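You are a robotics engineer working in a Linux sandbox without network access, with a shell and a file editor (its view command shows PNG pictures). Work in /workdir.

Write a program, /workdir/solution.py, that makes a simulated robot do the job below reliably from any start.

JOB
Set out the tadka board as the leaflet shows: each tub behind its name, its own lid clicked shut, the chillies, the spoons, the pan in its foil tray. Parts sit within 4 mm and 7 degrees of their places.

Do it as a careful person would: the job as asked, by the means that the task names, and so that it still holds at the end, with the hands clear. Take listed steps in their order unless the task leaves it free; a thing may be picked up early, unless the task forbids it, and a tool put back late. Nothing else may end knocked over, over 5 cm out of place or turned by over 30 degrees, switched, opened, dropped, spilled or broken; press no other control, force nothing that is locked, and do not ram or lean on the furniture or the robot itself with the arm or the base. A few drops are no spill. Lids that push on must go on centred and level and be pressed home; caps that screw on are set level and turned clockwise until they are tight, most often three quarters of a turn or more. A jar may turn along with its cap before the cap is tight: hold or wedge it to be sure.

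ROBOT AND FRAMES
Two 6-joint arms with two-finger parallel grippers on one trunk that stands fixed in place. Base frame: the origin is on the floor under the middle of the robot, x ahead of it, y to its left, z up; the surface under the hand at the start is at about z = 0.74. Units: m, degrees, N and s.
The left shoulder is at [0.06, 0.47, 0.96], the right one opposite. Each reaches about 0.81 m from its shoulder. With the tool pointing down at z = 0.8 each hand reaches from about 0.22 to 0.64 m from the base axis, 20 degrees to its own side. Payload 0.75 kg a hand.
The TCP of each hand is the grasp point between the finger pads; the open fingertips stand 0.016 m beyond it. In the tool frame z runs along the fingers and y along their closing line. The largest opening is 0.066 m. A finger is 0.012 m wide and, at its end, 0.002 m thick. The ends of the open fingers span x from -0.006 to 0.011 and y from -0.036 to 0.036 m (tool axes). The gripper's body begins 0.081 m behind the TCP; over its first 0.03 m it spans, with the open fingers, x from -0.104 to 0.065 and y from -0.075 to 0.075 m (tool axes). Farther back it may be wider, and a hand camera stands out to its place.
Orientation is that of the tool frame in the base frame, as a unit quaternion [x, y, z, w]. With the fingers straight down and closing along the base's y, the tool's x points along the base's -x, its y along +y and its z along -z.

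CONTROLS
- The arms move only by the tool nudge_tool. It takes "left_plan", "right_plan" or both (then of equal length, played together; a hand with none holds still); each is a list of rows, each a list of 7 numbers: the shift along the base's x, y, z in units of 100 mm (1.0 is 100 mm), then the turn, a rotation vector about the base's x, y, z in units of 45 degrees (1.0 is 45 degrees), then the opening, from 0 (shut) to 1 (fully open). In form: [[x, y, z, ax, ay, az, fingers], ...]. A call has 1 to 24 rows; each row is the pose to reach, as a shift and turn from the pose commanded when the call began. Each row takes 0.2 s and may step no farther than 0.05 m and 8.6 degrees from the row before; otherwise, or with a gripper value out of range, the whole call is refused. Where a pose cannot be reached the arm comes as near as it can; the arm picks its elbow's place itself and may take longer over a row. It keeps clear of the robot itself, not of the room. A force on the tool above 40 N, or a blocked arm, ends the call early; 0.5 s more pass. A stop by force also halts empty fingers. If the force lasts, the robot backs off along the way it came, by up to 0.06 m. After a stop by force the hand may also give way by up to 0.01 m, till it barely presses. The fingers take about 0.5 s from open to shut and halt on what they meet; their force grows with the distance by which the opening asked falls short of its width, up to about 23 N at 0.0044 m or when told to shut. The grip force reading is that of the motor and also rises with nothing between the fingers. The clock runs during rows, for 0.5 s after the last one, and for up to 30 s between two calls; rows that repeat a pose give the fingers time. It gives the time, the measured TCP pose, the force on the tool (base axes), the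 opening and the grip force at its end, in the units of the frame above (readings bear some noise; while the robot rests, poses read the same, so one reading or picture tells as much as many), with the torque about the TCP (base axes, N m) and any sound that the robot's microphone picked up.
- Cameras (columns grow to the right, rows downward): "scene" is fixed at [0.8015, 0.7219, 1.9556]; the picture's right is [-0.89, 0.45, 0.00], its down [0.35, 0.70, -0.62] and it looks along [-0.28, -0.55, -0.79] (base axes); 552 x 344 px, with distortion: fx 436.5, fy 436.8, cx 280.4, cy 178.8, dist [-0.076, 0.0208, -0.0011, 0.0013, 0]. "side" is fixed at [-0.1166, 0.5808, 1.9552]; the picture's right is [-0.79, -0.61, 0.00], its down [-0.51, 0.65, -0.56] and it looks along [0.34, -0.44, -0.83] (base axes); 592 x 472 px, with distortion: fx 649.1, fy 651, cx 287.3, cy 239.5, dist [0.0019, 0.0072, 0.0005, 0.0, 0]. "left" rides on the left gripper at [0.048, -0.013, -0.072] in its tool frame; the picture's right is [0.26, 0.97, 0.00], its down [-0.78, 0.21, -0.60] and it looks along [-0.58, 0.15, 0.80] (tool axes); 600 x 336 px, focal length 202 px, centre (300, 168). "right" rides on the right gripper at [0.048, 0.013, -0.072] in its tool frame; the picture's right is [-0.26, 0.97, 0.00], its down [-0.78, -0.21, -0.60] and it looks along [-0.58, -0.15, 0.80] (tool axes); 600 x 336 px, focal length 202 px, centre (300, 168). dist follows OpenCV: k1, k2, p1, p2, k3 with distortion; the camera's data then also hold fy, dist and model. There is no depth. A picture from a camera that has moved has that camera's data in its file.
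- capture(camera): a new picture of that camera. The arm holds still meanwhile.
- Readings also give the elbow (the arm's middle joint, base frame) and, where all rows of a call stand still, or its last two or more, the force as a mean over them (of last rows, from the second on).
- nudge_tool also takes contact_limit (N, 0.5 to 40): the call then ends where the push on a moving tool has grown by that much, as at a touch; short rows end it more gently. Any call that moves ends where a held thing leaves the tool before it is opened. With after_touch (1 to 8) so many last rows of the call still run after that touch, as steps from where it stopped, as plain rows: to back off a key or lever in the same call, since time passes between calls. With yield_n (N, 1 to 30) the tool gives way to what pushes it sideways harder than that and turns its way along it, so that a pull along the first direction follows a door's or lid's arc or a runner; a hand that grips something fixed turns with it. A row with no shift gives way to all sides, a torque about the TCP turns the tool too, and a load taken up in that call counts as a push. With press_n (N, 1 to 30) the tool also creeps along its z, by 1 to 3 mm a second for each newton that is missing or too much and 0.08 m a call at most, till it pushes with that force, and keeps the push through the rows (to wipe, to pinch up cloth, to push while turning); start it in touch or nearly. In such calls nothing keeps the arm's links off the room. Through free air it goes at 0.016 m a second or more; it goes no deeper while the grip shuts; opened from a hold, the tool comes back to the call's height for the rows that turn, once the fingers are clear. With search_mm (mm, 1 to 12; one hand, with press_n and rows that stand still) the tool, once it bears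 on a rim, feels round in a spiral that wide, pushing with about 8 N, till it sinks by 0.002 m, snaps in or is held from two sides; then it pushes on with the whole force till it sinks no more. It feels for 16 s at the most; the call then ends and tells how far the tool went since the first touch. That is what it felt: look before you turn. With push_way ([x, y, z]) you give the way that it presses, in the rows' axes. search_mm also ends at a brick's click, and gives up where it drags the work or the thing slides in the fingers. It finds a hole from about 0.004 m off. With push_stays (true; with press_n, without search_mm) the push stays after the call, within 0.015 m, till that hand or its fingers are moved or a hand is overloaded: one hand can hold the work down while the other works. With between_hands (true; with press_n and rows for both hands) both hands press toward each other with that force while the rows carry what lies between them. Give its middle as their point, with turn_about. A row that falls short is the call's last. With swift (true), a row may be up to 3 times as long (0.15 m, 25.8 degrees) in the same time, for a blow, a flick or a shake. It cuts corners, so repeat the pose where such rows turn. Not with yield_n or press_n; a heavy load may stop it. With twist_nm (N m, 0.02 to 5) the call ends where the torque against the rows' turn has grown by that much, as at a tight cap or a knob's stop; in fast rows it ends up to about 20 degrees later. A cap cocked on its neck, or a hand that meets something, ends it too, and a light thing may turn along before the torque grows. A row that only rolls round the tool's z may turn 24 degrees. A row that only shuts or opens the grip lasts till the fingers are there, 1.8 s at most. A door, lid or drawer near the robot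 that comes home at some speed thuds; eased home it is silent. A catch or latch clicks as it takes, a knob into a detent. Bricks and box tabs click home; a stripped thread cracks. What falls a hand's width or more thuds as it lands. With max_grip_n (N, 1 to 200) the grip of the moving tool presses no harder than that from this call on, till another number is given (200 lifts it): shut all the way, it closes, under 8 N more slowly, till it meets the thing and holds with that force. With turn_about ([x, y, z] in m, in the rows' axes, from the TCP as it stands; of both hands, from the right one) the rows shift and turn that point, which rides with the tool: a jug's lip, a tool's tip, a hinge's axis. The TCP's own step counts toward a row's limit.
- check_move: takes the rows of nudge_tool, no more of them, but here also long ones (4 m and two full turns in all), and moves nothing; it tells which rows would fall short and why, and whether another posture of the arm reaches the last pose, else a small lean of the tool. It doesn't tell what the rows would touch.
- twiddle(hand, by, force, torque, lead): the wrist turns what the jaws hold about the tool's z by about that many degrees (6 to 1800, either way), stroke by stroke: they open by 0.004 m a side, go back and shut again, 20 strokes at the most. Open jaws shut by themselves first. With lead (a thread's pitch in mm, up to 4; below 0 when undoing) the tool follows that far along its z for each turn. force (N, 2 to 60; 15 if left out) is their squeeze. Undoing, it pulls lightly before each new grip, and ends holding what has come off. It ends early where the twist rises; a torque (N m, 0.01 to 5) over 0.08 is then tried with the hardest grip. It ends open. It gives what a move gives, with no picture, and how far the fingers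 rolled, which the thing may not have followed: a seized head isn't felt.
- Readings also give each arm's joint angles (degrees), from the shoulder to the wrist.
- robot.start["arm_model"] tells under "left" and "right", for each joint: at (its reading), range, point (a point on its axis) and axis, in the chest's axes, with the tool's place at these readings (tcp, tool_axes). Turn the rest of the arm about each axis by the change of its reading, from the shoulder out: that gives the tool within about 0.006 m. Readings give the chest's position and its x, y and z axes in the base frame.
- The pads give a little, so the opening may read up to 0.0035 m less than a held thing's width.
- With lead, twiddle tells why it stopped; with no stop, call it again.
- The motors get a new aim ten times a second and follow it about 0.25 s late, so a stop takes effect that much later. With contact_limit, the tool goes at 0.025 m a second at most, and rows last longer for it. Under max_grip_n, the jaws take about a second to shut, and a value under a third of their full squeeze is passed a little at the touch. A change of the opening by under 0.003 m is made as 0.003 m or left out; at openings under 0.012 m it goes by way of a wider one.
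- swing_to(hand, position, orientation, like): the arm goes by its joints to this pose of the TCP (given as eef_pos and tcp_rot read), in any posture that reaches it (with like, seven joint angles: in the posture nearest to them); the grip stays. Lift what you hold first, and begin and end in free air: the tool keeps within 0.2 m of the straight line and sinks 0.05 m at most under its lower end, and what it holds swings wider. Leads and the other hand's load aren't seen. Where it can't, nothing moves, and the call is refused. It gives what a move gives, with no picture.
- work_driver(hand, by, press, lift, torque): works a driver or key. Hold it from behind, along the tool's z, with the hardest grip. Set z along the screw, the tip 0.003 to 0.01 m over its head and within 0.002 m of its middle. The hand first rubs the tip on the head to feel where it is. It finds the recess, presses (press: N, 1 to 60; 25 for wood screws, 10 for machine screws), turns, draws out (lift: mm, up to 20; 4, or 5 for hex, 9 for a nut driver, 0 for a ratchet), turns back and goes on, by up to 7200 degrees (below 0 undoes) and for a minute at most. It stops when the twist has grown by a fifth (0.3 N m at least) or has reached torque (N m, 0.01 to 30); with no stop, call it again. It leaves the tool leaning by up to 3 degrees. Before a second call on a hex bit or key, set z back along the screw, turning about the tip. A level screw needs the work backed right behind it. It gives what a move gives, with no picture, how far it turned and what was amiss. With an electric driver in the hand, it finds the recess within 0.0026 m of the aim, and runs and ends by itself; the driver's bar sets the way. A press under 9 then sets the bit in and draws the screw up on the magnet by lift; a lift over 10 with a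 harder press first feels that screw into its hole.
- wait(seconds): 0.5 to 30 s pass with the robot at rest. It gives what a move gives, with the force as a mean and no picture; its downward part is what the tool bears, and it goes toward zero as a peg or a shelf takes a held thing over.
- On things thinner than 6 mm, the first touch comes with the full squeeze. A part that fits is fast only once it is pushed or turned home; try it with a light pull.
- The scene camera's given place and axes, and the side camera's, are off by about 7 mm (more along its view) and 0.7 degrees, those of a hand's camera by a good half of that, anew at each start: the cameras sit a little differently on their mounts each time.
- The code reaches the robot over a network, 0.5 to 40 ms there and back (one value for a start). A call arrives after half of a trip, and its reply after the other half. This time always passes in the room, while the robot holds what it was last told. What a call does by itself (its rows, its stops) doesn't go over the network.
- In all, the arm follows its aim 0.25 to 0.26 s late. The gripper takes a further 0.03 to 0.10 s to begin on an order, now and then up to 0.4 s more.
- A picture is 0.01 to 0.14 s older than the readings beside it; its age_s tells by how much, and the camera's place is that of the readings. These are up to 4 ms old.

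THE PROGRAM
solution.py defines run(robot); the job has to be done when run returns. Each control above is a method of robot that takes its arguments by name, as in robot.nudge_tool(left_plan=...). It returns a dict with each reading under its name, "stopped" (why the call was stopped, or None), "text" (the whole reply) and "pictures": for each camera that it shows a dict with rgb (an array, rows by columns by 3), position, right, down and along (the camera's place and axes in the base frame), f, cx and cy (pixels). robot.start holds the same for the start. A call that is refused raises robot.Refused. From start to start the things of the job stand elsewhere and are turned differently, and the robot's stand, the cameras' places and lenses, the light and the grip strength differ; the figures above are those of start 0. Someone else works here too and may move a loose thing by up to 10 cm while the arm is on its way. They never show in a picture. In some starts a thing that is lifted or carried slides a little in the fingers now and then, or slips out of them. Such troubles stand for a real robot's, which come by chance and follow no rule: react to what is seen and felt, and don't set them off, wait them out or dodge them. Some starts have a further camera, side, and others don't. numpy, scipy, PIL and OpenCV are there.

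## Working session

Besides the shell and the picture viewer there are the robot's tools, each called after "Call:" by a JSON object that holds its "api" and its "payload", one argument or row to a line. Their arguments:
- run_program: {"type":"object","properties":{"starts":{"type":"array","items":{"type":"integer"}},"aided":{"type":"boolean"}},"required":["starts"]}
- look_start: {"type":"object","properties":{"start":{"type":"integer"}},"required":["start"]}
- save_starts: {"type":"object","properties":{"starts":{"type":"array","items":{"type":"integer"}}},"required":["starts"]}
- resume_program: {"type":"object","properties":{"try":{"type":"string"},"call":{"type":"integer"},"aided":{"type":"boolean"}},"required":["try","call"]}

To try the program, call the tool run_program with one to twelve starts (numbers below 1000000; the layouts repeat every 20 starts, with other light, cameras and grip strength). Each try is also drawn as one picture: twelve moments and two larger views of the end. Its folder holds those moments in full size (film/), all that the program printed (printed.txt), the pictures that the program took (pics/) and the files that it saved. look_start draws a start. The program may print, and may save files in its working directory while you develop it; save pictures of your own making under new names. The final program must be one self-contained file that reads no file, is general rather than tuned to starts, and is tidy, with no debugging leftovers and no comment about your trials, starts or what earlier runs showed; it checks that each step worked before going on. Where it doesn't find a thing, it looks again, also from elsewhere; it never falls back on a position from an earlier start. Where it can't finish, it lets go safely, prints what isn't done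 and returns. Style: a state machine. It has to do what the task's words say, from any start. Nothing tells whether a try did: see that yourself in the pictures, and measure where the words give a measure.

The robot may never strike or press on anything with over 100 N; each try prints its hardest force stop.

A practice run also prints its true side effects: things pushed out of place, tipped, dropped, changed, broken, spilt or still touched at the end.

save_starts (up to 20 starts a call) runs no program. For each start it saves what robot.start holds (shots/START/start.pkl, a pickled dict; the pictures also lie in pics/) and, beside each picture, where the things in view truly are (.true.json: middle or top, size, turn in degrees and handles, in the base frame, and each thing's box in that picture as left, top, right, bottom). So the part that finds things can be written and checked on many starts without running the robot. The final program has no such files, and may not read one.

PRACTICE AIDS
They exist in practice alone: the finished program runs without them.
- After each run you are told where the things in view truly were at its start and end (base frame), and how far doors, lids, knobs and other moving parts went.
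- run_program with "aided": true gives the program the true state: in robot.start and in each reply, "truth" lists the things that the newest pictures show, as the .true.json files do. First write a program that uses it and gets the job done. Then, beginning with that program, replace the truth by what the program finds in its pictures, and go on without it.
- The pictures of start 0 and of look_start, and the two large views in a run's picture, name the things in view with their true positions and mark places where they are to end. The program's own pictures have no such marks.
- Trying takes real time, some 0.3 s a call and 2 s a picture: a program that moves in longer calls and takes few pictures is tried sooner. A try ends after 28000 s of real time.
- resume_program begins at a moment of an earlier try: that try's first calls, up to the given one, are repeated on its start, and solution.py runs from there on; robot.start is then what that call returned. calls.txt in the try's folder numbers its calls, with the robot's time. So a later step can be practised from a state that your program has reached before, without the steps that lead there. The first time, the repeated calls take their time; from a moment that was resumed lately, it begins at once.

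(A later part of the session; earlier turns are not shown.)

```bash
cd /workdir; cat src/26_things.py
```

```text
# ----------------------------------------------------------------------------------------------
# The things. Each has its frame in the middle of its foot, with z up as it stands in its place.
# ----------------------------------------------------------------------------------------------
ALL_ROUND = range(0, 360, 15)
LEANS = (-30, -15, 0, 10, 20, 30, 40)


def rings(*profile, count=48):
    """The cloud of a round body, from pairs of radius and height in mm."""
    around = bearings(np.arange(count) * 2 * math.pi / count)
    return np.vstack([(radius * around + height * UP) * MM for radius, height in profile])


def pod(*stations):
    """A cloud of oval rings across x, from their x, y, half width and half height in mm."""
    angles = np.arange(16) * math.pi / 8
    return np.vstack([np.c_[np.full(16, x), y + wide * np.cos(angles), 6 + high * np.sin(angles)]
                      for x, y, wide, high in stations]) * MM


def solid_round(cloud):
    """The upright cylinder or the box that holds the cloud."""
    low, high = cloud.min(0), cloud.max(0)
    upright = low[2] == 0 and np.hypot(cloud[:, 0], cloud[:, 1]).max() < high[0] + 0.1 * MM
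    return Solid(pose((low + high) / 2 * (1, 1, 0) + low * UP), high - low, upright)


@dataclass
class Grasp:
    """The tool's pose in a thing's frame, and how little that way of taking it is liked."""
    tool: np.ndarray
    cost: float = 0.0


def pinches(point, headings, leans=LEANS, best_lean=15, depth=0.0, cost=0.0):
    """Grasps of a point; lengths are in mm and angles in degrees."""
    return [Grasp(pinch(np.array(point) * MM, heading * DEG, lean * DEG, depth * MM),
                  cost + ((lean - best_lean) / 50) ** 2) for heading in headings for lean in leans]


@dataclass
class Rest:
    """A way to lie: the pose over a point of the support, the yaws to try, and the likely supports."""
    attitude: np.ndarray
    yaws: int
    heights: tuple = (MAT_TOP, TABLE, BOARD_TOP)
    period: float = 2 * math.pi
    hidden: float = -1.0


class Thing:
    """Something to be seen and kept clear of. `place` is its pose, or None while that is unknown."""
    clouds = ()                                 # its convex pieces
    paint, step, spacing = PLAIN, EITHER, 3 * MM
    rests = (Rest(np.eye(4), 1),)
    typical_eye = UP                            # whence its outline is typical
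    grain = 4 * MM                              # the step of a search for it
    leeway = spread([0, 0, 8 * DEG], [4 * MM, 4 * MM, 1.5 * MM])
    least_share = 0.5
    grasps = ()

    def __init__(self, name):
        self.tools = np.array([grasp.tool for grasp in self.grasps])
        self.liking = np.exp([-grasp.cost for grasp in self.grasps])
        self.name, self.place, self.last_seen = name, None, None
        self.body = [solid_round(cloud) for cloud in self.clouds]
        self.points = np.vstack(self.clouds)
        low, high = self.points.min(0), self.points.max(0)
        self.middle, self.reach = (low + high) / 2, norm(high - low) / 2

    @property
    def centre(self):
        return apply(self.place, self.middle)

    def shape(self, eye):
        return Outline(self.paint).silhouette(self.clouds, eye, self.spacing, self.step)

    def accepts(self, fit):
        return fit.matched > self.least_share * (fit.seen + 10) and fit.painted > 0.35

    def solids(self):
        return [] if self.place is None else [solid.placed(self.place) for solid in self.body]

    def lose(self):
        if self.place is not None:
            self.place, self.last_seen = None, self.centre


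class Board(Thing):
    """It is taken by the walls between its holes and its edges."""
    clouds = (lattice((-145, 145), (-130, 130), (-26, 0)), lattice((-135.4, -10.8), (11, 93), (0, 6.2)),
              lattice((-135.3, -10.9), (103, 124.8), (0, 36)))
    rests = (Rest(np.eye(4), 60, (BOARD_TOP,)),)
    grain = 10 * MM
    leeway = spread([3 * DEG, 3 * DEG, 5 * DEG], 10 * MM)
    least_share = 0.6
    grasps = [grasp for point, heading in (((-140.5, -60, -7), 90), ((-73, -126.5, -7), 0),
                                           *(((138.7, y, -7), 90) for y in (-68, 12, 92)),
                                           *(((x, 122.2, -7), 0) for x in (38, 110)))
              for grasp in pinches(point, (heading, heading + 180))]
    gape = 30 * MM

    def shape(self, eye):
        return board_shape(eye)


class Mat(Thing):
    clouds = (lattice((-160, 160), (-125, 125), (0, 9)),)
    rests = (Rest(np.eye(4), 120, (TABLE,), math.pi),)

    def shape(self, eye):
        return Outline(PALE).rectangle(-0.16, 0.16, -0.125, 0.125, 9 * MM, 8 * MM)


class Holder(Thing):
    clouds = (lattice((-75, 75), (-13, 13), (0, 36)),)
    rests = (Rest(np.eye(4), 60, (MAT_TOP, TABLE), math.pi),)

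    def shape(self, eye):
        outline = Outline(PALE).rectangle(-0.075, 0.075, -0.013, 0.013, 36 * MM, self.spacing)
        foot = Outline().rectangle(-0.075, 0.075, -0.013, 0.013, 0, self.spacing)
        facing = ((foot.points - eye) * foot.inward).sum(1) > 0.01
        return outline.add(foot.points[facing], foot.along[facing], foot.inward[facing])


class Part(Thing):
    """A thing that goes on the board: `goal` is its place in the board's frame, `base` what it needs there."""
    girth, gape, squeeze = 0.0, 0.0, 12.0       # its width in the grip, the opening round it, the force
    socket = HOLE_DEPTH                         # how deep it goes into its place
    drop = -2 * MM                              # how far above its place the hand aims to let go
    swivels = (0,)                              # by how many degrees the shutting fingers may turn it
    any_yaw = large = False
    tolerance = 2.6 * MM

    def __init__(self, name, goal, base=None):
        super().__init__(name)
        self.goal, self.base = goal, base
        self.load = self.points[::1 + len(self.points) // 70]
        self.done = False

    def way_in(self, grip):
        """Its poses, in the frame of its place, from just above that down into it; it is held at the grip."""
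        heights = np.linspace(self.socket + 4 * MM, self.drop, 1 + math.ceil((self.socket - self.drop) / (11 * MM)))
        return [pose(height * UP) for height in heights]

    def miss(self, board):
        """How far it is from its goal: sideways, upward and by turn."""
        twist = twist_between(self.goal, inverse(board) @ self.place)
        return norm(twist[3:5]), twist[5], tilt_of(self.place) if self.any_yaw else norm(twist[:3])

    def sits(self, board, strict):
        sideways, upward, turn = self.miss(board)
        return (sideways < (self.tolerance if strict else 3.9 * MM) and abs(upward) < 4 * MM
                and turn < (4.5 if strict else 6.8) * DEG)


class RoundPart(Part):
    typical_eye = np.array([0.13, 0.0, 0.2])
    leeway = spread(0, [4 * MM, 4 * MM, 1.5 * MM])
    any_yaw = True


class Tub(RoundPart):
    """Its label faces -y. `legible` tells whether the last look showed the label."""
    clouds = (rings((18.6, 0), (20.1, 0.7), (20.75, 2.3), (20.75, 47.7)),)
    AROUND = bearings((np.arange(360) + 90.5) * DEG)
    WALL = 20.75 * MM * AROUND + (8 + 0.5 * np.arange(72))[:, None, None] * MM * UP
    step = RISES
    least_share = 0.42
    grasps = [grasp for heading in ALL_ROUND
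              for grasp in pinches((0, 0, 31), [heading], LEANS, 25, 6, wrap((heading - 90) * DEG) ** 2 / 6)]
    girth, gape, squeeze = 41 * MM, 52 * MM, 30.0
    any_yaw = legible = False
    tolerance = 3.5 * MM

    def __init__(self, colour):
        super().__init__(f"{SPICES[colour]} tub", pose((*WELLS[colour], -HOLE_DEPTH)))
        self.colour, self.paint = colour, PAINTS[colour]

    def pattern(self):
        """How the points of the wall are meant to look: 1 for white, 0 for colour or ink."""
        ink = np.zeros((90, 600), np.uint8)
        cv2.putText(ink, SPICES[self.colour].upper(), (10, 70), cv2.FONT_HERSHEY_SIMPLEX, 2, 255, 8)
        x, y, wide, high = cv2.boundingRect(ink)
        half = round(32 * high / wide)
        name = cv2.resize(ink[y:y + high, x:x + wide], (100, 2 * half), interpolation=cv2.INTER_AREA)
        pattern = np.full(self.WALL.shape[:2], float(self.colour == "white"))
        pattern[21:51, 123:237] = 1
        pattern[36 - half:36 + half, 130:230] -= name[::-1] / 255
        return pattern

    def label_scores(self, place, view, solids):
        """For each degree of turn, how much the view speaks for the label lying there, or against it."""
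        def soften(image, wide, high):
            return gaussian_filter(image, (2 * high, 2.76 * wide), mode=("nearest", "wrap"))

        wall, pattern = apply(place, self.WALL), self.pattern()
        sight = view.eye - wall[36]
        facing = (unit(sight) * (self.AROUND @ place[:3, :3].T)).sum(1)
        pixel, squarest = norm(sight[0]) / view.focal / MM, max(0.2, facing.max())
        weights = view.sees(wall.reshape(-1, 3), solids, 0.0).reshape(pattern.shape)
        weights = weights * np.maximum(0, facing - 0.3 * squarest) * 0.18 / max(pixel, 0.5) ** 2
        level = np.log(view.sample(view.rgb, view.project(wall)).min(2) + 14)
        detail = np.clip(level - soften(level * weights, 4, 4) / (soften(weights, 4, 4) + 1e-8), -0.6, 0.6)
        model = 0.55 * (soften(pattern, 0.7 * pixel, 0.7 * pixel / squarest) - soften(pattern, 4, 4))
        gains, costs = np.fft.rfft(2 * weights * detail), np.fft.rfft(weights)
        shapes, sizes = np.fft.rfft(model).conj(), np.fft.rfft(model ** 2).conj()
        return np.max([np.fft.irfft((gains * np.roll(shapes, rise, 0) - costs * np.roll(sizes, rise, 0)).sum(0))
                       for rise in range(-6, 7, 2)], 0)

    def label_turn(self, place, views, solids):
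        """By how much the tub is turned from this place; an unseen label lies where the views don't reach."""
        scores = sum((self.label_scores(place, view, solids) for view in views), np.zeros(360))
        self.legible = scores.max() > 0.7
        if not self.legible:
            scores = gaussian_filter(scores, 25, mode="wrap") + 0.7 * (np.arange(360) == 0)
        return wrap(scores.argmax() * DEG)


class Lid(RoundPart):
    HEIGHT = 12.8 * MM
    SEAT = 38.3 * MM
    clouds = (rings((23.7, 0), (23.7, 11.6), (23.3, 12.4), (22.5, 12.8)),)
    step, spacing = RISES, 2.5 * MM
    grasps = pinches((0, 0, 5.5), ALL_ROUND)
    girth, gape, squeeze = 46.5 * MM, 58 * MM, 30.0
    socket, drop = 9.5 * MM, -1 * MM
    tolerance = 3.8 * MM

    def __init__(self, tub):
        super().__init__(f"{tub.colour} lid", raised(tub.goal, self.SEAT), tub)
        self.paint = tub.paint


class Chilli(Part):
    """Its tip points along +x. Where there is little room it is taken askew, and may turn in the grip."""
    clouds = (pod((-29.5, 3.4, 1.8, 1.7), (-28, 3.1, 5, 3.8), (-19, 1.1, 7.3, 4.8)),
              pod((-21, 1.2, 6.7, 4.5), (-12, 0.2, 9.6, 5.2), (-6, -0.5, 8.1, 5.2), (-1, -0.7, 5.8, 5)),
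              pod((-3, -0.7, 5.8, 5), (8, -0.2, 8, 5), (18, 0.9, 5.3, 4.1), (30, 2.8, 0.9, 0.4)))
    paint, step, spacing = PAINTS["maroon"], RISES, 2.2 * MM
    rests = (Rest(np.eye(4), 24),)
    swivels = range(-54, 55, 9)
    grasps = [grasp for skew in (0, -12, 12, -24, 24, -36, 36)
              for grasp in pinches((-10, 0, 5), (skew, 180 + skew), cost=math.sqrt(abs(skew) / 25))]
    girth, gape, squeeze = 18.2 * MM, 36 * MM, 4.0
    socket, drop = TRAY_TOP - TRAY_FLOOR, 1.5 * MM

    def __init__(self, name, groove):
        super().__init__(name, pose((groove, GROOVE_Y, TRAY_FLOOR), rot_z(math.pi / 2)))


class Spoon(Part):
    """Its hollow faces -y. It is taken by the edges of its handle."""
    spacing = 2.2 * MM
    typical_eye = np.array([0.0, -1.0, 0.1])
    leeway = spread([1.5 * DEG, 1.5 * DEG, 5 * DEG], [4 * MM, 4 * MM, 1.5 * MM])
    grasps = (pinches((0, 0, 48), [90], (29, 33), 40, 4, 0.3) + pinches((0, 0, 53), [90], (37, 45, 55, 65), 40, 4)
              + pinches((0, 0, 66), [90], (37, 45, 55, 65, 80, 95, 110, 125), 40, 4, 0.15))
    girth, gape, squeeze = 10 * MM, 19 * MM, 30.0
    socket, drop = RAIL_TOP - SLOT_FLOOR, -1 * MM
    tolerance = 3.5 * MM

    def __init__(self, name, slot, length, radius, depth):
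        self.bowl = pose((0, -0.7 * MM, (length - radius) * MM), rot_x(-math.pi / 2))
        self.radius = radius * MM
        cap = rings(*[(radius * math.cos(a), depth * math.sin(a)) for a in np.arange(5) * 21 * DEG], count=24)
        handle = [lattice((-half, half), (-1, 1), [z])
                  for half, z in ((5.8, 0), (6, 33), (4.2, length - 2 * radius + 1))]
        self.clouds = (np.vstack(handle), apply(self.bowl, cap))
        standing = Rest(pose((0, 0, 4 * MM), rot_z(math.pi)), 6, (MAT_TOP,), math.pi, hidden=36 * MM)
        face_up = pose((0, 0, 1 * MM), rot_x(math.atan2(depth - 1.7, length - radius) - math.pi / 2))
        face_down = pose((0, 0, 1.7 * MM), rot_z(math.pi) @ rot_x(math.pi / 2))
        self.rests = (standing, *(Rest(shifted(attitude, [0, -self.bowl[2, 3], 0]), 48)
                                  for attitude in (face_up, face_down)))
        super().__init__(name, pose((slot, SLOT_Y, SLOT_FLOOR)))
        self.body[1] = Solid(self.bowl, np.array([2 * radius, 2 * radius, depth]) * MM, True)

    def shape(self, eye):
        count = round(5 * self.radius / self.spacing) if eye[1] < 0 else 0
        hollow = Outline(Paint(contrast=0.08)).arc((0, 0, 0), self.radius, count, FALLS).placed(self.bowl)
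        return hollow.silhouette(self.clouds, eye, self.spacing)

    def miss(self, board):
        """Its turn about the handle is left to the slot."""
        sideways, upward, turn = super().miss(board)
        return sideways, upward, tilt_of(self.place) if turn < 20 * DEG else turn


class Foil(RoundPart):
    """It is taken by its wall, gently."""
    clouds = (rings((60.5, 0), (60.5, 27)),)
    grasps = [Grasp(spun(grasp.tool, turn * DEG, np.zeros(3)), grasp.cost)
              for turn in ALL_ROUND for grasp in pinches((60, 0, 18.5), (-90, 90))]
    girth, gape, squeeze = 2.5 * MM, 14 * MM, 4.0
    swivels = range(-15, 16, 3)
    large = True
    tolerance = 3.3 * MM

    def __init__(self):
        super().__init__("foil tray", pose((*RECESS, -HOLE_DEPTH)))

    def way_in(self, grip):
        """Its far edge goes in first and is pushed against the wall, which centres it."""
        away = -unit(grip * (1, 1, 0))
        stages = ((12, -5, 20), (12, -5, 5), (11, 2, 3), (5, 3, 0), (0, 3, -2))
        return [twisted(np.eye(4), np.r_[np.cross(UP, away) * tilt * DEG, (away * shift + UP * height) * MM], 0.06 * away)
                for tilt, shift, height in stages]

    def shape(self, eye):
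        outline = Outline(PALE).arc((0, 0, 27.5 * MM), 60.6 * MM, 96)
        toward = math.atan2(eye[1], eye[0])
        outline.arc((0, 0, 1.5 * MM), 59.6 * MM, 30, middle=toward + math.pi, span=2.4)
        if math.hypot(eye[0], eye[1]) > 0.08:
            outline.arc((0, 0, 0), 59.6 * MM, 16, middle=toward, span=1.3)
        return outline


class Pan(Part):
    """Its handle points along +x."""
    clouds = (rings((47, 0), (53, 8), (53, 37)),
              np.vstack([lattice((70, 146), (-8.2, 8.2), (31, 43)), lattice((70, 146), (-10.2, 10.2), (33, 41))]))
    rests = (Rest(np.eye(4), 36),)
    grain = 6 * MM
    grasps = pinches((80, 0, 35), (0, 180), depth=3)
    girth, gape, squeeze = 21.5 * MM, 36 * MM, 30.0
    socket = 27 * MM
    large = True
    tolerance = 2.3 * MM

    def __init__(self, foil):
        super().__init__("pan", raised(foil.goal, 1 * MM) @ pose(rotation=rot_z(-math.pi / 2)), foil)

    def shape(self, eye):
        rim = Outline().arc((0, 0, 36.7 * MM), 50.4 * MM, 90, FALLS)
        return rim.silhouette(self.clouds[1:], eye, self.spacing, FALLS)
```

```bash
cd /workdir; cat src/30_arm.py src/50_plan.py src/45_scene.py
```

```text
# ----------------------------------------------------------------------------------------------
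# The arms: where they truly are, and how to bring their soft joints to a pose.
# ----------------------------------------------------------------------------------------------
def kalman(covariance, jacobian, miss, noise):
    """The correction of a filter's state for one measurement, and the covariance after it."""
    gain = np.linalg.solve(jacobian @ covariance @ jacobian.T + noise, jacobian @ covariance).T
    keep = np.eye(len(covariance)) - gain @ jacobian
    return gain @ miss, keep @ covariance @ keep.T + gain @ noise @ gain.T


def lever(offset):
    """Carries a twist over to a point that lies this offset away."""
    matrix = np.eye(6)
    matrix[3:, :3] = np.cross(np.eye(3), offset).T
    return matrix


def read_tool(hand, reply):
    return pose(reply[hand + "_eef_pos"], Rotation.from_quat(reply[hand + "_tcp_rot"]).as_matrix())


def read_camera(picture):
    axes = np.array([picture["right"], picture["down"], picture["along"]]).T
    return pose(picture["position"], Rotation.from_matrix(axes).as_matrix())


class Calibration:
    """Learns the errors of joint readings, arm bases and camera mounts, and where the board lies."""
    FIRST = {"left": 0, "right": 18}
    BOARD = slice(36, 39)

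    def __init__(self, start):
        self.mounts = {hand: inverse(read_tool(hand, start)) @ read_camera(start["pictures"][hand])
                       for hand in SIDES}
        self.state = np.zeros(39)
        joints = np.array([0.9, 0.7, 0.7, 2.8, 1.0, 1.5]) * DEG
        base = np.r_[[0.3 * DEG] * 3, [1.5 * MM] * 3]
        mount = np.r_[[0.4 * DEG] * 3, 4 * MM, 4 * MM, 7 * MM]
        self.covariance = np.diag(np.r_[joints, base, mount, joints, base, mount, 1, 1, 1] ** 2)
        self.loosen_board(0.0)

    def errors(self, hand):
        """The joint offsets, the base's twist and the mount's twist."""
        return self.state[self.FIRST[hand]:][:18].reshape(3, 6)

    @property
    def board(self):
        x, y, yaw = self.state[self.BOARD]
        return pose([x, y, BOARD_TOP], rot_z(yaw))

    def loosen_board(self, shift, place=None):
        """Keeps what was learnt so far, but allows that the board has moved by about this much."""
        if place is not None:
            self.state[self.BOARD] = place[0, 3], place[1, 3], yaw_of(place)
        self.covariance[self.BOARD, self.BOARD] += np.diag([shift, shift, shift / 0.15]) ** 2
        self.prior, self.information, self.sightings = self.state.copy(), np.linalg.inv(self.covariance), []

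    def base(self, hand):
        return twisted(np.eye(4), self.errors(hand)[1], shoulder(hand))

    def tool(self, hand, q):
        return self.base(hand) @ forward(hand, q + self.errors(hand)[0])[0]

    def joints(self, hand, tool):
        return joints_for(hand, inverse(self.base(hand)) @ tool) - self.errors(hand)[0]

    def mount(self, hand):
        return twisted(self.mounts[hand], self.errors(hand)[2], self.mounts[hand][:3, 3])

    def camera(self, hand, q):
        return self.tool(hand, q) @ self.mount(hand)

    def camera_jacobian(self, hand, q, mount_only=False):
        tool, joints = forward(hand, q + self.errors(hand)[0])
        eye = self.camera(hand, q)[:3, 3]
        jacobian = np.zeros((6, len(self.state)))
        block = jacobian[:, self.FIRST[hand]:][:, :18]
        block[:, 12:] = np.kron(np.eye(2), tool[:3, :3])
        if not mount_only:
            block[:, :6] = lever(eye - tool[:3, 3]) @ joints
            block[:, 6:12] = lever(eye - shoulder(hand))
            jacobian[:, self.BOARD] = -lever(eye - self.board[:3, 3])[:, [3, 4, 2]]
        return jacobian

    def doubt(self, hand, q):
        """The covariance of the camera's twist against the board."""
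        jacobian = self.camera_jacobian(hand, q)
        return jacobian @ self.covariance @ jacobian.T

    def learn(self, view, fit, mount_only=False):
        """Takes in the board, or the hand's own fingers, as fitted in a view."""
        hand, q, carry = view.hand, view.q, lever(view.eye - fit.centre)
        noise = 2 * carry @ fit.covariance @ carry.T + spread(0.08 * DEG, 0.3 * MM)
        if not mount_only:
            miss = twist_between(self.camera(hand, q), self.board @ inverse(fit.place) @ view.camera)
            if miss @ np.linalg.solve(self.doubt(hand, q) + noise, miss) > 60:
                self.loosen_board(norm(miss[3:]) + 0.15 * norm(miss[:3]))
        else:
            turn = np.kron(np.eye(2), self.tool(hand, q)[:3, :3])
            noise = turn @ noise @ turn.T
        self.sightings.append((hand, q, mount_only, inverse(fit.place) @ view.camera, np.linalg.inv(noise)))
        for round_ in range(3):
            normal, pull = self.information.copy(), self.information @ (self.prior - self.state)
            for hand, q, mount_only, camera, information in self.sightings:
                landmark = self.tool(hand, q) if mount_only else self.board
                miss = twist_between(self.camera(hand, q), landmark @ camera)
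                trust = 1 / max(1.0, miss @ information @ miss / 20) if round_ else 1.0
                jacobian = self.camera_jacobian(hand, q, mount_only)
                normal += trust * jacobian.T @ information @ jacobian
                pull += trust * jacobian.T @ information @ miss
            self.covariance = np.linalg.inv(normal)
            self.state = self.state + self.covariance @ pull


class Servo:
    """Tracks the pose that an arm is told to hold, and how far each joint sags and trails behind it."""
    SAG = np.array([0.0, -1.0, -0.5, 0.0, 0.25, 0.0]) * DEG
    PLAY = np.array([0.1, 0.76, 0.47, 0.15, 0.2, 0.11]) * DEG
    STILL = 0.1 * DEG
    STIFFNESS = np.array([43.0, 265.0, 227.0, 10.0, 37.0, 10.0])

    def __init__(self, hand, q):
        self.hand = hand
        self.sag, self.play = self.SAG.copy(), self.PLAY.copy()
        self.aim = forward(hand, q + self.sag)[0]
        self.covariance = np.diag(np.r_[[0.7 * DEG] * 3, [4 * MM] * 3, 0.5 * self.PLAY, 0.2 * self.PLAY] ** 2)

    def aim_for(self, q, change):
        """What to ask for so that the joints, moving by `change`, come to rest at q."""
        return forward(self.hand, q + self.sag + self.play * np.clip(change / self.STILL, -1, 1))[0]

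    def loosen(self, sag=0.0, aim=0.0):
        self.covariance += np.diag(np.r_[np.zeros(3), [aim] * 3, sag * self.PLAY, np.zeros(6)] ** 2)

    def lose_track(self, q):
        self.aim = forward(self.hand, q + self.sag)[0]
        self.loosen(aim=6 * MM)

    def learn(self, q, change, travel):
        """Takes in where the joints came to rest in free air after a last move by `change`."""
        self.loosen(sag=0.05 + 0.7 * math.sqrt(travel))
        lag = joints_for(self.hand, self.aim) - q - self.sag
        moved = np.abs(change) > 1.5 * self.STILL
        way = np.where(moved, np.sign(change), np.sign(lag))
        taut = moved | (np.abs(lag) > self.play)
        if np.abs(lag).max() > 4 * DEG:
            self.lose_track(q)
            return
        if not taut.any():
            return
        per_twist = np.linalg.pinv(forward(self.hand, q)[1], 0.01)
        noise = per_twist @ spread(0.14 * DEG, 0.5 * MM) @ per_twist.T + np.eye(6) * (0.03 * DEG) ** 2
        jacobian = np.c_[-per_twist[:, :3] @ self.aim[:3, :3], -per_twist[:, 3:], np.eye(6), np.diag(way)]
        step, self.covariance = kalman(self.covariance, jacobian[taut], (lag - way * self.play)[taut],
                                       noise[np.ix_(taut, taut)])
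        self.aim = pose(self.aim[:3, 3] + step[3:6], self.aim[:3, :3] @ from_rotvec(step[:3]))
        self.sag = self.sag + step[6:12]
        self.play = np.clip(self.play + step[12:], 0.4 * self.PLAY, 2 * self.PLAY)


def heading_of(hand, tool):
    """The tool's heading, counted so that the wrist needn't pass its stop between two headings."""
    x, y, _ = tool[:3, 3] - shoulder(hand)
    outward = math.atan2(y, x)
    return outward + wrap(yaw_of(tool[:3, :3] @ rot_y(math.pi)) - outward)


def between(hand, first, second, share):
    """A pose on the straight way between two, with heading and lean changing evenly."""
    headings = [heading_of(hand, tool) for tool in (first, second)]
    leans = [pose(tool[:3, 3], rot_z(-heading) @ tool[:3, :3]) for tool, heading in zip((first, second), headings)]
    middle = blend(*leans, share)
    return pose(middle[:3, 3], rot_z(headings[0] + share * (headings[1] - headings[0])) @ middle[:3, :3])


def steps_along(hand, corners, stride):
    """Poses along the corners, at most a stride apart, that set out and arrive gently."""
    lengths = []
    for first, second in zip(corners, corners[1:]):
        turn = abs(heading_of(hand, second) - heading_of(hand, first))
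        turn += abs(tilt_of(second) - tilt_of(first))
        twist = twist_between(first, second)
        lengths.append(max(norm(twist[3:]) / stride, max(turn, norm(twist[:3])) / min(6 * DEG, 5 * stride)))
    steps = []
    for first, second, length in zip(corners, corners[1:], lengths):
        count = math.ceil(length + 1) if length > 1 else 1
        pace = np.minimum(1.0, 0.5 * np.minimum(np.arange(count) + 1, count - np.arange(count)))
        steps += [between(hand, first, second, share) for share in np.cumsum(pace) / pace.sum()]
    return steps


class Setback(Exception):
    """A step has not worked."""


class Arm:
    """One arm, moved in true coordinates."""

    def __init__(self, robot, hand, calibration):
        self.robot, self.hand, self.calibration = robot, hand, calibration
        self.sounds = []
        self.read(robot.start)
        self.servo = Servo(hand, self.q)
        self.opening = self.width

    def read(self, reply):
        side = -SIDES[self.hand]
        angles = np.radians(reply[self.hand + "_joint angles"])[[0, 1, 3, 4, 5, 6]] * [side, 1, 1, side, 1, side]
        tool, jacobian = forward(self.hand, angles)
        weights = np.r_[[0.7] * 3, [12.0] * 3]
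        jacobian, miss = jacobian * weights[:, None], twist_between(tool, read_tool(self.hand, reply)) * weights
        self.q = angles + np.linalg.solve(jacobian.T @ jacobian + np.eye(6), jacobian.T @ miss)
        self.width = reply[self.hand + "_gripper_width"]
        self.reply = reply
        if reply.get("heard"):
            self.sounds.append(str(reply["heard"]))

    def clicked(self):
        return any("snap" in sound or "click" in sound for sound in self.sounds)

    @property
    def tool(self):
        return self.calibration.tool(self.hand, self.q)

    def joints(self, tools):
        return self.calibration.joints(self.hand, np.asarray(tools))

    def can_follow(self, tools):
        joints = self.joints(tools)
        return slack(joints).min() > 0 and np.abs(np.diff(joints, axis=0)).max(initial=0) < 40 * DEG

    def aims_along(self, tools):
        joints = np.vstack([self.q, self.joints(tools)])
        changes = np.diff(joints, axis=0)
        for k in range(1, len(changes)):
            changes[k] += 0.7 * np.clip(changes[k - 1], -self.servo.STILL, self.servo.STILL)
        return [self.servo.aim_for(q, change) for q, change in zip(joints[1:], changes)], changes[-1]

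    def rows(self, aims):
        share = min(1.0, self.opening / FULL_OPENING)
        twists = [twist_between(self.servo.aim, aim) for aim in aims]
        return [np.r_[twist[3:] / 0.1, twist[:3] / (45 * DEG), share].tolist() for twist in twists]

    def send(self, aims, **options):
        """Plays the aims in as many calls as they need."""
        spaced = [self.servo.aim]
        for aim in aims:
            last, twist = spaced[-1], twist_between(spaced[-1], aim)
            count = 1 + int(max(norm(twist[:3]) / (8.4 * DEG), norm(twist[3:]) / 0.048))
            spaced += [blend(last, aim, (k + 1) / count) for k in range(count)]
        del spaced[0]
        while spaced:
            count = min(24, len(spaced))
            while norm(to_rotvec(spaced[count - 1][:3, :3] @ self.servo.aim[:3, :3].T)) > 140 * DEG:
                count -= 1
            batch, spaced = spaced[:count], spaced[count:]
            self.read(self.robot.nudge_tool(**{self.hand + "_plan": self.rows(batch)}, **options))
            self.servo.aim = batch[-1]
            self.check_reply()

    def check_reply(self):
        if self.reply["stopped"] or "out of reach" in self.reply["text"]:
            self.servo.lose_track(self.q)
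            raise Setback(f"the {self.hand} arm was stopped: {self.reply['stopped'] or 'out of reach'}")

    def move(self, *corners, stride=0.03, free=True, **options):
        """Goes along straight lines through the corners. Unless `free`, the tool may touch things."""
        before, tools = self.q, steps_along(self.hand, [self.tool, *corners], stride)
        aims, change = self.aims_along(tools)
        self.send(aims, **options)
        if free:
            if len(tools) <= 2:
                change = self.q - before
            self.servo.learn(self.q, change, np.abs(self.q - before).max())

    def settle(self, target, sideways=0.7 * MM, height=1.2 * MM, tries=4):
        """Corrects the tool till it rests at the target, and tells whether it does."""
        for left in range(tries, -1, -1):
            miss = twist_between(self.tool, target)
            if norm(miss[3:5]) < sideways and abs(miss[5]) < height and norm(miss[:3]) < 1 * DEG:
                return True
            if left:
                self.move(target)
        return False

    def push_down(self, contact, force):
        """Presses straight down with about this force where the tool, at the pose `contact`, is borne."""
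        q = self.joints(contact)
        bend = -force * forward(self.hand, q)[1][5] / self.servo.STIFFNESS
        aim = self.servo.aim_for(q + bend, bend)
        self.send([blend(self.servo.aim, aim, 0.5), aim])

    def relax(self):
        """Asks for the pose that the tool has, so that it stops pushing on what it touches."""
        self.send([self.servo.aim_for(self.q, np.zeros(6))])

    def set_opening(self, opening, rows=1, **options):
        self.opening = opening
        self.send([self.servo.aim] * rows, **options)

    def picture(self):
        return self.robot.capture(camera=self.hand)["pictures"][self.hand]

    def view(self, picture, q):
        """A picture that was taken at these joint angles, with the fingers left out."""
        view = View(picture, self.calibration.camera(self.hand, q), self.hand, q)
        cover_fingers(view, self.calibration.tool(self.hand, q), self.width)
        return view

    def calibrate_mount(self, pictures):
        view, fit = fit_fingers(pictures, self.calibration.mounts[self.hand])
        view.hand, view.q = self.hand, self.q
        if fit.share > 0.6:
            self.calibration.learn(view, fit, mount_only=True)


def move_together(arms, paths):
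    """Takes both tools along their paths in step."""
    aims = [arm.aims_along(path)[0] for arm, path in zip(arms, paths)]
    for first in range(0, len(aims[0]), 24):
        batches = [some[first:first + 24] for some in aims]
        reply = arms[0].robot.nudge_tool(**{arm.hand + "_plan": arm.rows(batch) for arm, batch in zip(arms, batches)})
        for arm, batch in zip(arms, batches):
            arm.read(reply)
            arm.servo.aim = batch[-1]
        if reply["stopped"]:
            for arm in arms:
                arm.servo.lose_track(arm.q)
            return


# ----------------------------------------------------------------------------------------------
# Planning: which hand takes a thing by which grasp, and along which way it goes.
# ----------------------------------------------------------------------------------------------
STANDOFF = 0.05
LEAST_SLACK = 7 * DEG


def room_at(tools, points, needs, solids):
    """For each tool pose, the least spare room between these points of the tool and the solids."""
    world = points @ np.swapaxes(tools[:, :3, :3], 1, 2) + tools[:, None, :3, 3]
    low, high = world.min((0, 1)), world.max((0, 1))
    near = [solid for solid in solids
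            if norm(np.clip(solid.place[:3, 3], low, high) - solid.place[:3, 3]) < norm(solid.size) + 0.03]
    return (clearance(world, near) - needs).min(1)


def freedom(arm, tools):
    """From 0 (not at all) to 1, how freely the arm reaches these poses and those just above and behind."""
    stages = np.array([tools, backed(tools, STANDOFF), raised(tools, 0.06)])
    least = slack(arm.joints(stages)).min(0)
    return np.minimum(1, least / (25 * DEG)) * (least > LEAST_SLACK) * (tools[..., 2, 2] < -0.35)


def ease(arm, tools, gape, supports, obstacles, wanted=True):
    """From 0 (impossible) to 1, how easily the arm takes or leaves something at each of these poses."""
    scores = freedom(arm, tools) * wanted
    able = np.flatnonzero(scores)
    if len(able):
        tools, gripper = tools[able], gripper_points(gape)
        room = np.min([room_at(stage, *gripper, obstacles) for stage in (tools, backed(tools, 0.02), raised(tools, 0.03))]
                      + [room_at(backed(tools, STANDOFF), *gripper_points(FULL_OPENING), obstacles)], 0)
        clear = (room > 0) & (room_at(tools, *gripper, supports) > 0)
        scores[able] *= clear * np.minimum(1, 0.3 + room / (10 * MM))
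    return scores


def route(arm, start, target, solids, width, load=()):
    """The corners of the lowest clear way to the target, or None. load: points that the tool carries."""
    points, needs = gripper_points(width)
    points, needs = np.vstack([points, *load]), np.r_[needs, np.full(len(load), 2 * MM)]
    for height in min(start[2, 3], target[2, 3]) + np.arange(0, 0.25, 0.01):
        first, last = (raised(tool, max(0.0, height - tool[2, 3])) for tool in (start, target))
        middle = between(arm.hand, first, last, 0.5)
        outward = unit((middle[:3, 3] - shoulder(arm.hand)) * (1, 1, 0))
        for detour in [[]] + [[shifted(middle, outward * step)] for step in (0.05, -0.05, 0.1, -0.1, 0.16, -0.16)]:
            corners = [start, first, *detour, last, target]
            if arm.can_follow(steps_along(arm.hand, corners, 0.03)):
                level = np.array([first, *steps_along(arm.hand, corners[1:-1], 0.02)])
                if room_at(level, points, needs, solids).min() > 7 * MM:
                    return [corner for before, corner in zip(corners, corners[1:])
                            if norm(twist_between(before, corner)) > 2 * MM] or [target]
                break
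    return None


def viewpoint(point, heading, lean, distance):
    """The tool's pose from which the camera sees the point just below the fingertips."""
    rotation = tool_rotation(heading, lean)
    return pose(point - rotation @ (CAMERA + distance * rot_y(-22 * DEG) @ UP), rotation)


@dataclass
class Transfer:
    """One hand's way with a part, between two places that are given in the board's frame."""
    arm: Arm
    grasp: np.ndarray
    origin: np.ndarray
    target: np.ndarray


class Planner:
    """Finds the easiest way for a part to its goal, by way of another place if one grasp won't do."""
    GOOD = 0.25

    def __init__(self, scene, arms, part):
        self.scene, self.arms, self.part = scene, arms, part
        self.supports, self.obstacles = scene.supports(), scene.obstacles(part, part.base)

    def eases(self, place, wanted=(True, True)):
        return np.array([ease(arm, place @ self.part.tools, self.part.gape, self.supports, self.obstacles, want)
                         for arm, want in zip(self.arms, wanted)])

    def joined(self, first, second):
        return np.minimum(first, second) ** 0.7 * np.maximum(first, second) ** 0.3 * self.part.liking

    def turns_of(self, place, count):
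        return [spun(place, k * 2 * math.pi / count, apply(place, self.part.middle)) for k in range(count)]

    def goals(self):
        goal = self.scene.board.place @ self.part.goal
        return self.turns_of(goal, 8) if self.part.any_yaw else [goal]

    def stations(self):
        """Places where the part could be set down to take it anew."""
        part = self.part
        if isinstance(part, RoundPart):
            return self.turns_of(part.place, 12)[1:] + (self.turns_of(self.goals()[0], 12) if not part.any_yaw else [])
        rest = min(part.rests, key=lambda rest: norm(rest.attitude[2, :3] - part.place[2, :3]))
        if rest.hidden > 0:
            return []
        places = [pose(apply(mat.place, (x, y, 9 * MM))) @ rest.attitude for mat in self.scene.mats
                  if mat.place is not None for x in np.arange(-2, 3) * 0.045 for y in np.arange(-2, 3) * 0.03]
        return [place for spot in places if clearance(apply(spot, part.middle), self.obstacles) > 0.03
                for place in self.turns_of(spot, 12) if self.has_room(place)]

    def has_room(self, place):
        points = apply(place, self.part.load)
        under = points * (1, 1, 0) + UP * (MAT_TOP - 1 * MM)
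        return clearance(points, self.obstacles).min() > 12 * MM and clearance(under, self.supports[2:]).max() < 0

    def options(self):
        """Pairs of a target and how well each arm's grasps serve on the way by it."""
        here = self.eases(self.part.place)
        liked = here * self.part.liking
        wanted = liked > 0.5 * liked.max() if self.part.any_yaw else here > 0
        options = [(goal, self.joined(here, self.eases(goal, wanted))) for goal in self.goals()]
        if max(scores.max() for _, scores in options) < self.GOOD:
            ends = np.max([self.eases(goal) for goal in self.goals()], 0)
            for station in self.stations():
                there = self.eases(station, (here > 0) | (ends > 0))
                options.append((station, 0.5 * np.minimum(self.joined(here, there), self.joined(there, ends).max())))
        return options

    def plan(self):
        options, part = self.options(), self.part
        scores = np.array([scores for _, scores in options])
        for flat in np.argsort(-scores, axis=None)[:30]:
            option, hand, grasp = np.unravel_index(flat, scores.shape)
            arm, tool, target = self.arms[hand], part.tools[grasp], options[option][0]
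            if scores.flat[flat] > 0 and route(arm, part.place @ tool, target @ tool, self.supports + self.obstacles,
                                               part.girth, apply(inverse(tool), part.load)):
                to_board = inverse(self.scene.board.place)
                return Transfer(arm, tool, to_board @ part.place, to_board @ target)
        return None


TABLE_SOLID = Solid(pose((0.5, 0, 0)), (1.0, 2.0, TABLE))
TRUNK = Solid(pose((0, 0, TABLE)), (0.35, 1.3, 0.095))


class Scene:
    """What is known of the table: the board, the parts in the leaflet's order, and what they came on."""

    def __init__(self, calibration):
        self.calibration = calibration
        self.board, self.holder = Board("tadka board"), Holder("spoon holder")
        self.mats = [Mat("mat of the tubs"), Mat("mat of the pan")]
        self.tubs = [Tub(colour) for colour in WELLS]
        self.lids = [Lid(tub) for tub in self.tubs]
        self.chillies = [Chilli(f"{side} chilli", x) for side, x in zip(("left", "middle", "right"), GROOVES)]
        self.spoons = [Spoon("large spoon", SLOTS[0], 129.7, 20.7, 15.0),
                       Spoon("medium spoon", SLOTS[1], 117.6, 14.4, 10.3),
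                       Spoon("small spoon", SLOTS[2], 106.2, 9.0, 6.0)]
        self.foil = Foil()
        self.pan = Pan(self.foil)
        middle_first = self.spoons[1:] + self.spoons[:1]
        self.steps = [self.tubs, self.lids, self.chillies, middle_first, [self.foil], [self.pan]]
        self.parts = [self.pan, self.foil, *self.tubs, *self.lids, *self.chillies, *self.spoons]
        self.keep_out = [TRUNK]

    def loose_solids(self, *but):
        return [solid for thing in (*self.parts, self.holder) if thing not in but for solid in thing.solids()]

    def obstacles(self, *but):
        return self.loose_solids(*but) + self.board.solids()[2:] + self.keep_out

    def supports(self):
        return [TABLE_SOLID, *self.board.solids()[:1], *(solid for mat in self.mats for solid in mat.solids())]

    def blinds(self, thing):
        """What may hide the thing from a camera."""
        return self.loose_solids(thing) + self.board.solids()[::2]

    def on_board(self, place):
        return self.board.solids()[0].distance(place[:3, 3] * (1, 1, 0) + UP * (BOARD_TOP - 0.01)) < 0

    def board_moved(self, place):
        for part in self.parts:
            if part.place is not None and self.board.place is not None and self.on_board(part.place):
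                part.place = place @ inverse(self.board.place) @ part.place
        self.board.place = place

    def watch_board(self, view):
        """Learns what the view tells of the board and the arm; tells whether it showed the board."""
        calibration, board, solids = self.calibration, self.board, self.loose_solids()
        view.camera, fit = calibration.camera(view.hand, view.q), None
        if board.place is not None:
            doubt = 2 * calibration.doubt(view.hand, view.q) + spread(1 * DEG, 4 * MM)
            fit = fit_outline([view], board.shape, board.place, doubt, view.eye, 30, solids, 3)
            if fit.seen < (60 if fit.share > 0.8 else 120 if fit.share > 0.65 else 200):
                return False
        if fit is None or fit.share <= 0.65:
            fit = find(board, [view], [], TABLE_AREA if fit is None else area_round(board.centre, 0.14))
            if fit is None or fit.seen < 200:
                return False
            calibration.loosen_board(0.1, fit.place)
        calibration.learn(view, fit)
        view.camera = calibration.camera(view.hand, view.q)
        self.board_moved(calibration.board)
        return True

    def note(self, thing, place, views):
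        """Records a fitted place; a tub's turn comes from its label, a standing spoon's from its holder."""
        if isinstance(thing, Tub):
            blinds = self.blinds(thing)
            turn = thing.label_turn(place, views_of(thing, place, views, blinds, 8), blinds)
            place = place @ pose(rotation=rot_z(turn))
            if self.on_board(place):
                self.lids[self.tubs.index(thing)].goal[:2, 3] = (inverse(self.board.place) @ place)[:2, 3]
        elif isinstance(thing, Spoon) and clearance(place[:3, 3], self.holder.solids()) < 5 * MM:
            place = spun(place, wrap(2 * (yaw_of(self.holder.place) - yaw_of(place))) / 2, place[:3, 3])
        thing.place = place

    def search(self, thing, views, area):
        solids = self.board.solids() if thing is self.holder else self.blinds(thing)
        fit = find(thing, views, solids, area)
        if fit is not None:
            self.note(thing, fit.place, views)

    def search_all(self, views):
        """Finds whatever is missing."""
        for part in self.parts:
            if part.place is None:
                self.search(part, views, TABLE_AREA)
        standing = [spoon for spoon in self.spoons if spoon.place is not None and tilt_of(spoon.place) < 20 * DEG]
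        for thing, load in ((self.holder, standing), (self.mats[0], self.tubs + self.lids),
                            (self.mats[1], [self.pan, self.foil, *self.chillies, *standing])):
            centres = [part.centre for part in load if part.place is not None and not self.on_board(part.place)]
            if thing.place is None and centres:
                self.search(thing, views, area_round(np.mean(centres, 0), 0.06))

    def fence_off(self):
        """Keeps the hands out of the space behind the work, where the leaflet leans."""
        back = max(apply(thing.place, thing.points)[:, 0].max()
                   for thing in (self.board, *self.parts) if thing.place is not None)
        self.keep_out = [TRUNK, Solid(pose((back + 0.11, 0, TABLE - 0.02), rot_y(18 * DEG)), (0.1, 0.55, 0.45))]

    def refit(self, thing, views):
        """Fits the thing near its known place, level or else askew; tells whether it is there."""
        solids = self.blinds(thing)
        leeway = thing.leeway.copy()
        if self.on_board(thing.place):
            leeway[5, 5] = (0.6 * MM) ** 2
        fit = fit_thing(thing, thing.place, views, solids, 20, leeway)
        if fit.share < 0.7:
            askew = fit_thing(thing, thing.place, views, solids, 20, leeway + spread([0.15, 0.15, 0], 5 * MM))
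            fit = askew if askew.merit > 1.4 * fit.merit else fit
        if not thing.accepts(fit):
            return False
        self.note(thing, fit.place, views)
        return True

    def check_neighbours(self, part, view):
        """Brings the things round a part up to date; tells whether none of them is plainly gone."""
        all_there, level = True, spread([0, 0, 4 * DEG], [4 * MM, 4 * MM, 0])
        for thing in (self.holder, *self.parts):
            if thing is part or thing.place is None or self.on_board(thing.place):
                continue
            if norm(thing.centre - part.centre) < thing.reach + 0.08:
                whole = len(thing.shape(apply(inverse(thing.place), view.eye)))
                fit = fit_thing(thing, thing.place, [view], self.blinds(thing), 14, np.minimum(level, thing.leeway))
                if thing.accepts(fit) and fit.seen > 0.5 * whole:
                    thing.place = fit.place
                elif fit.seen > 0.7 * whole and fit.share < 0.3:
                    thing.lose()
                    all_there = False
        return all_there
```

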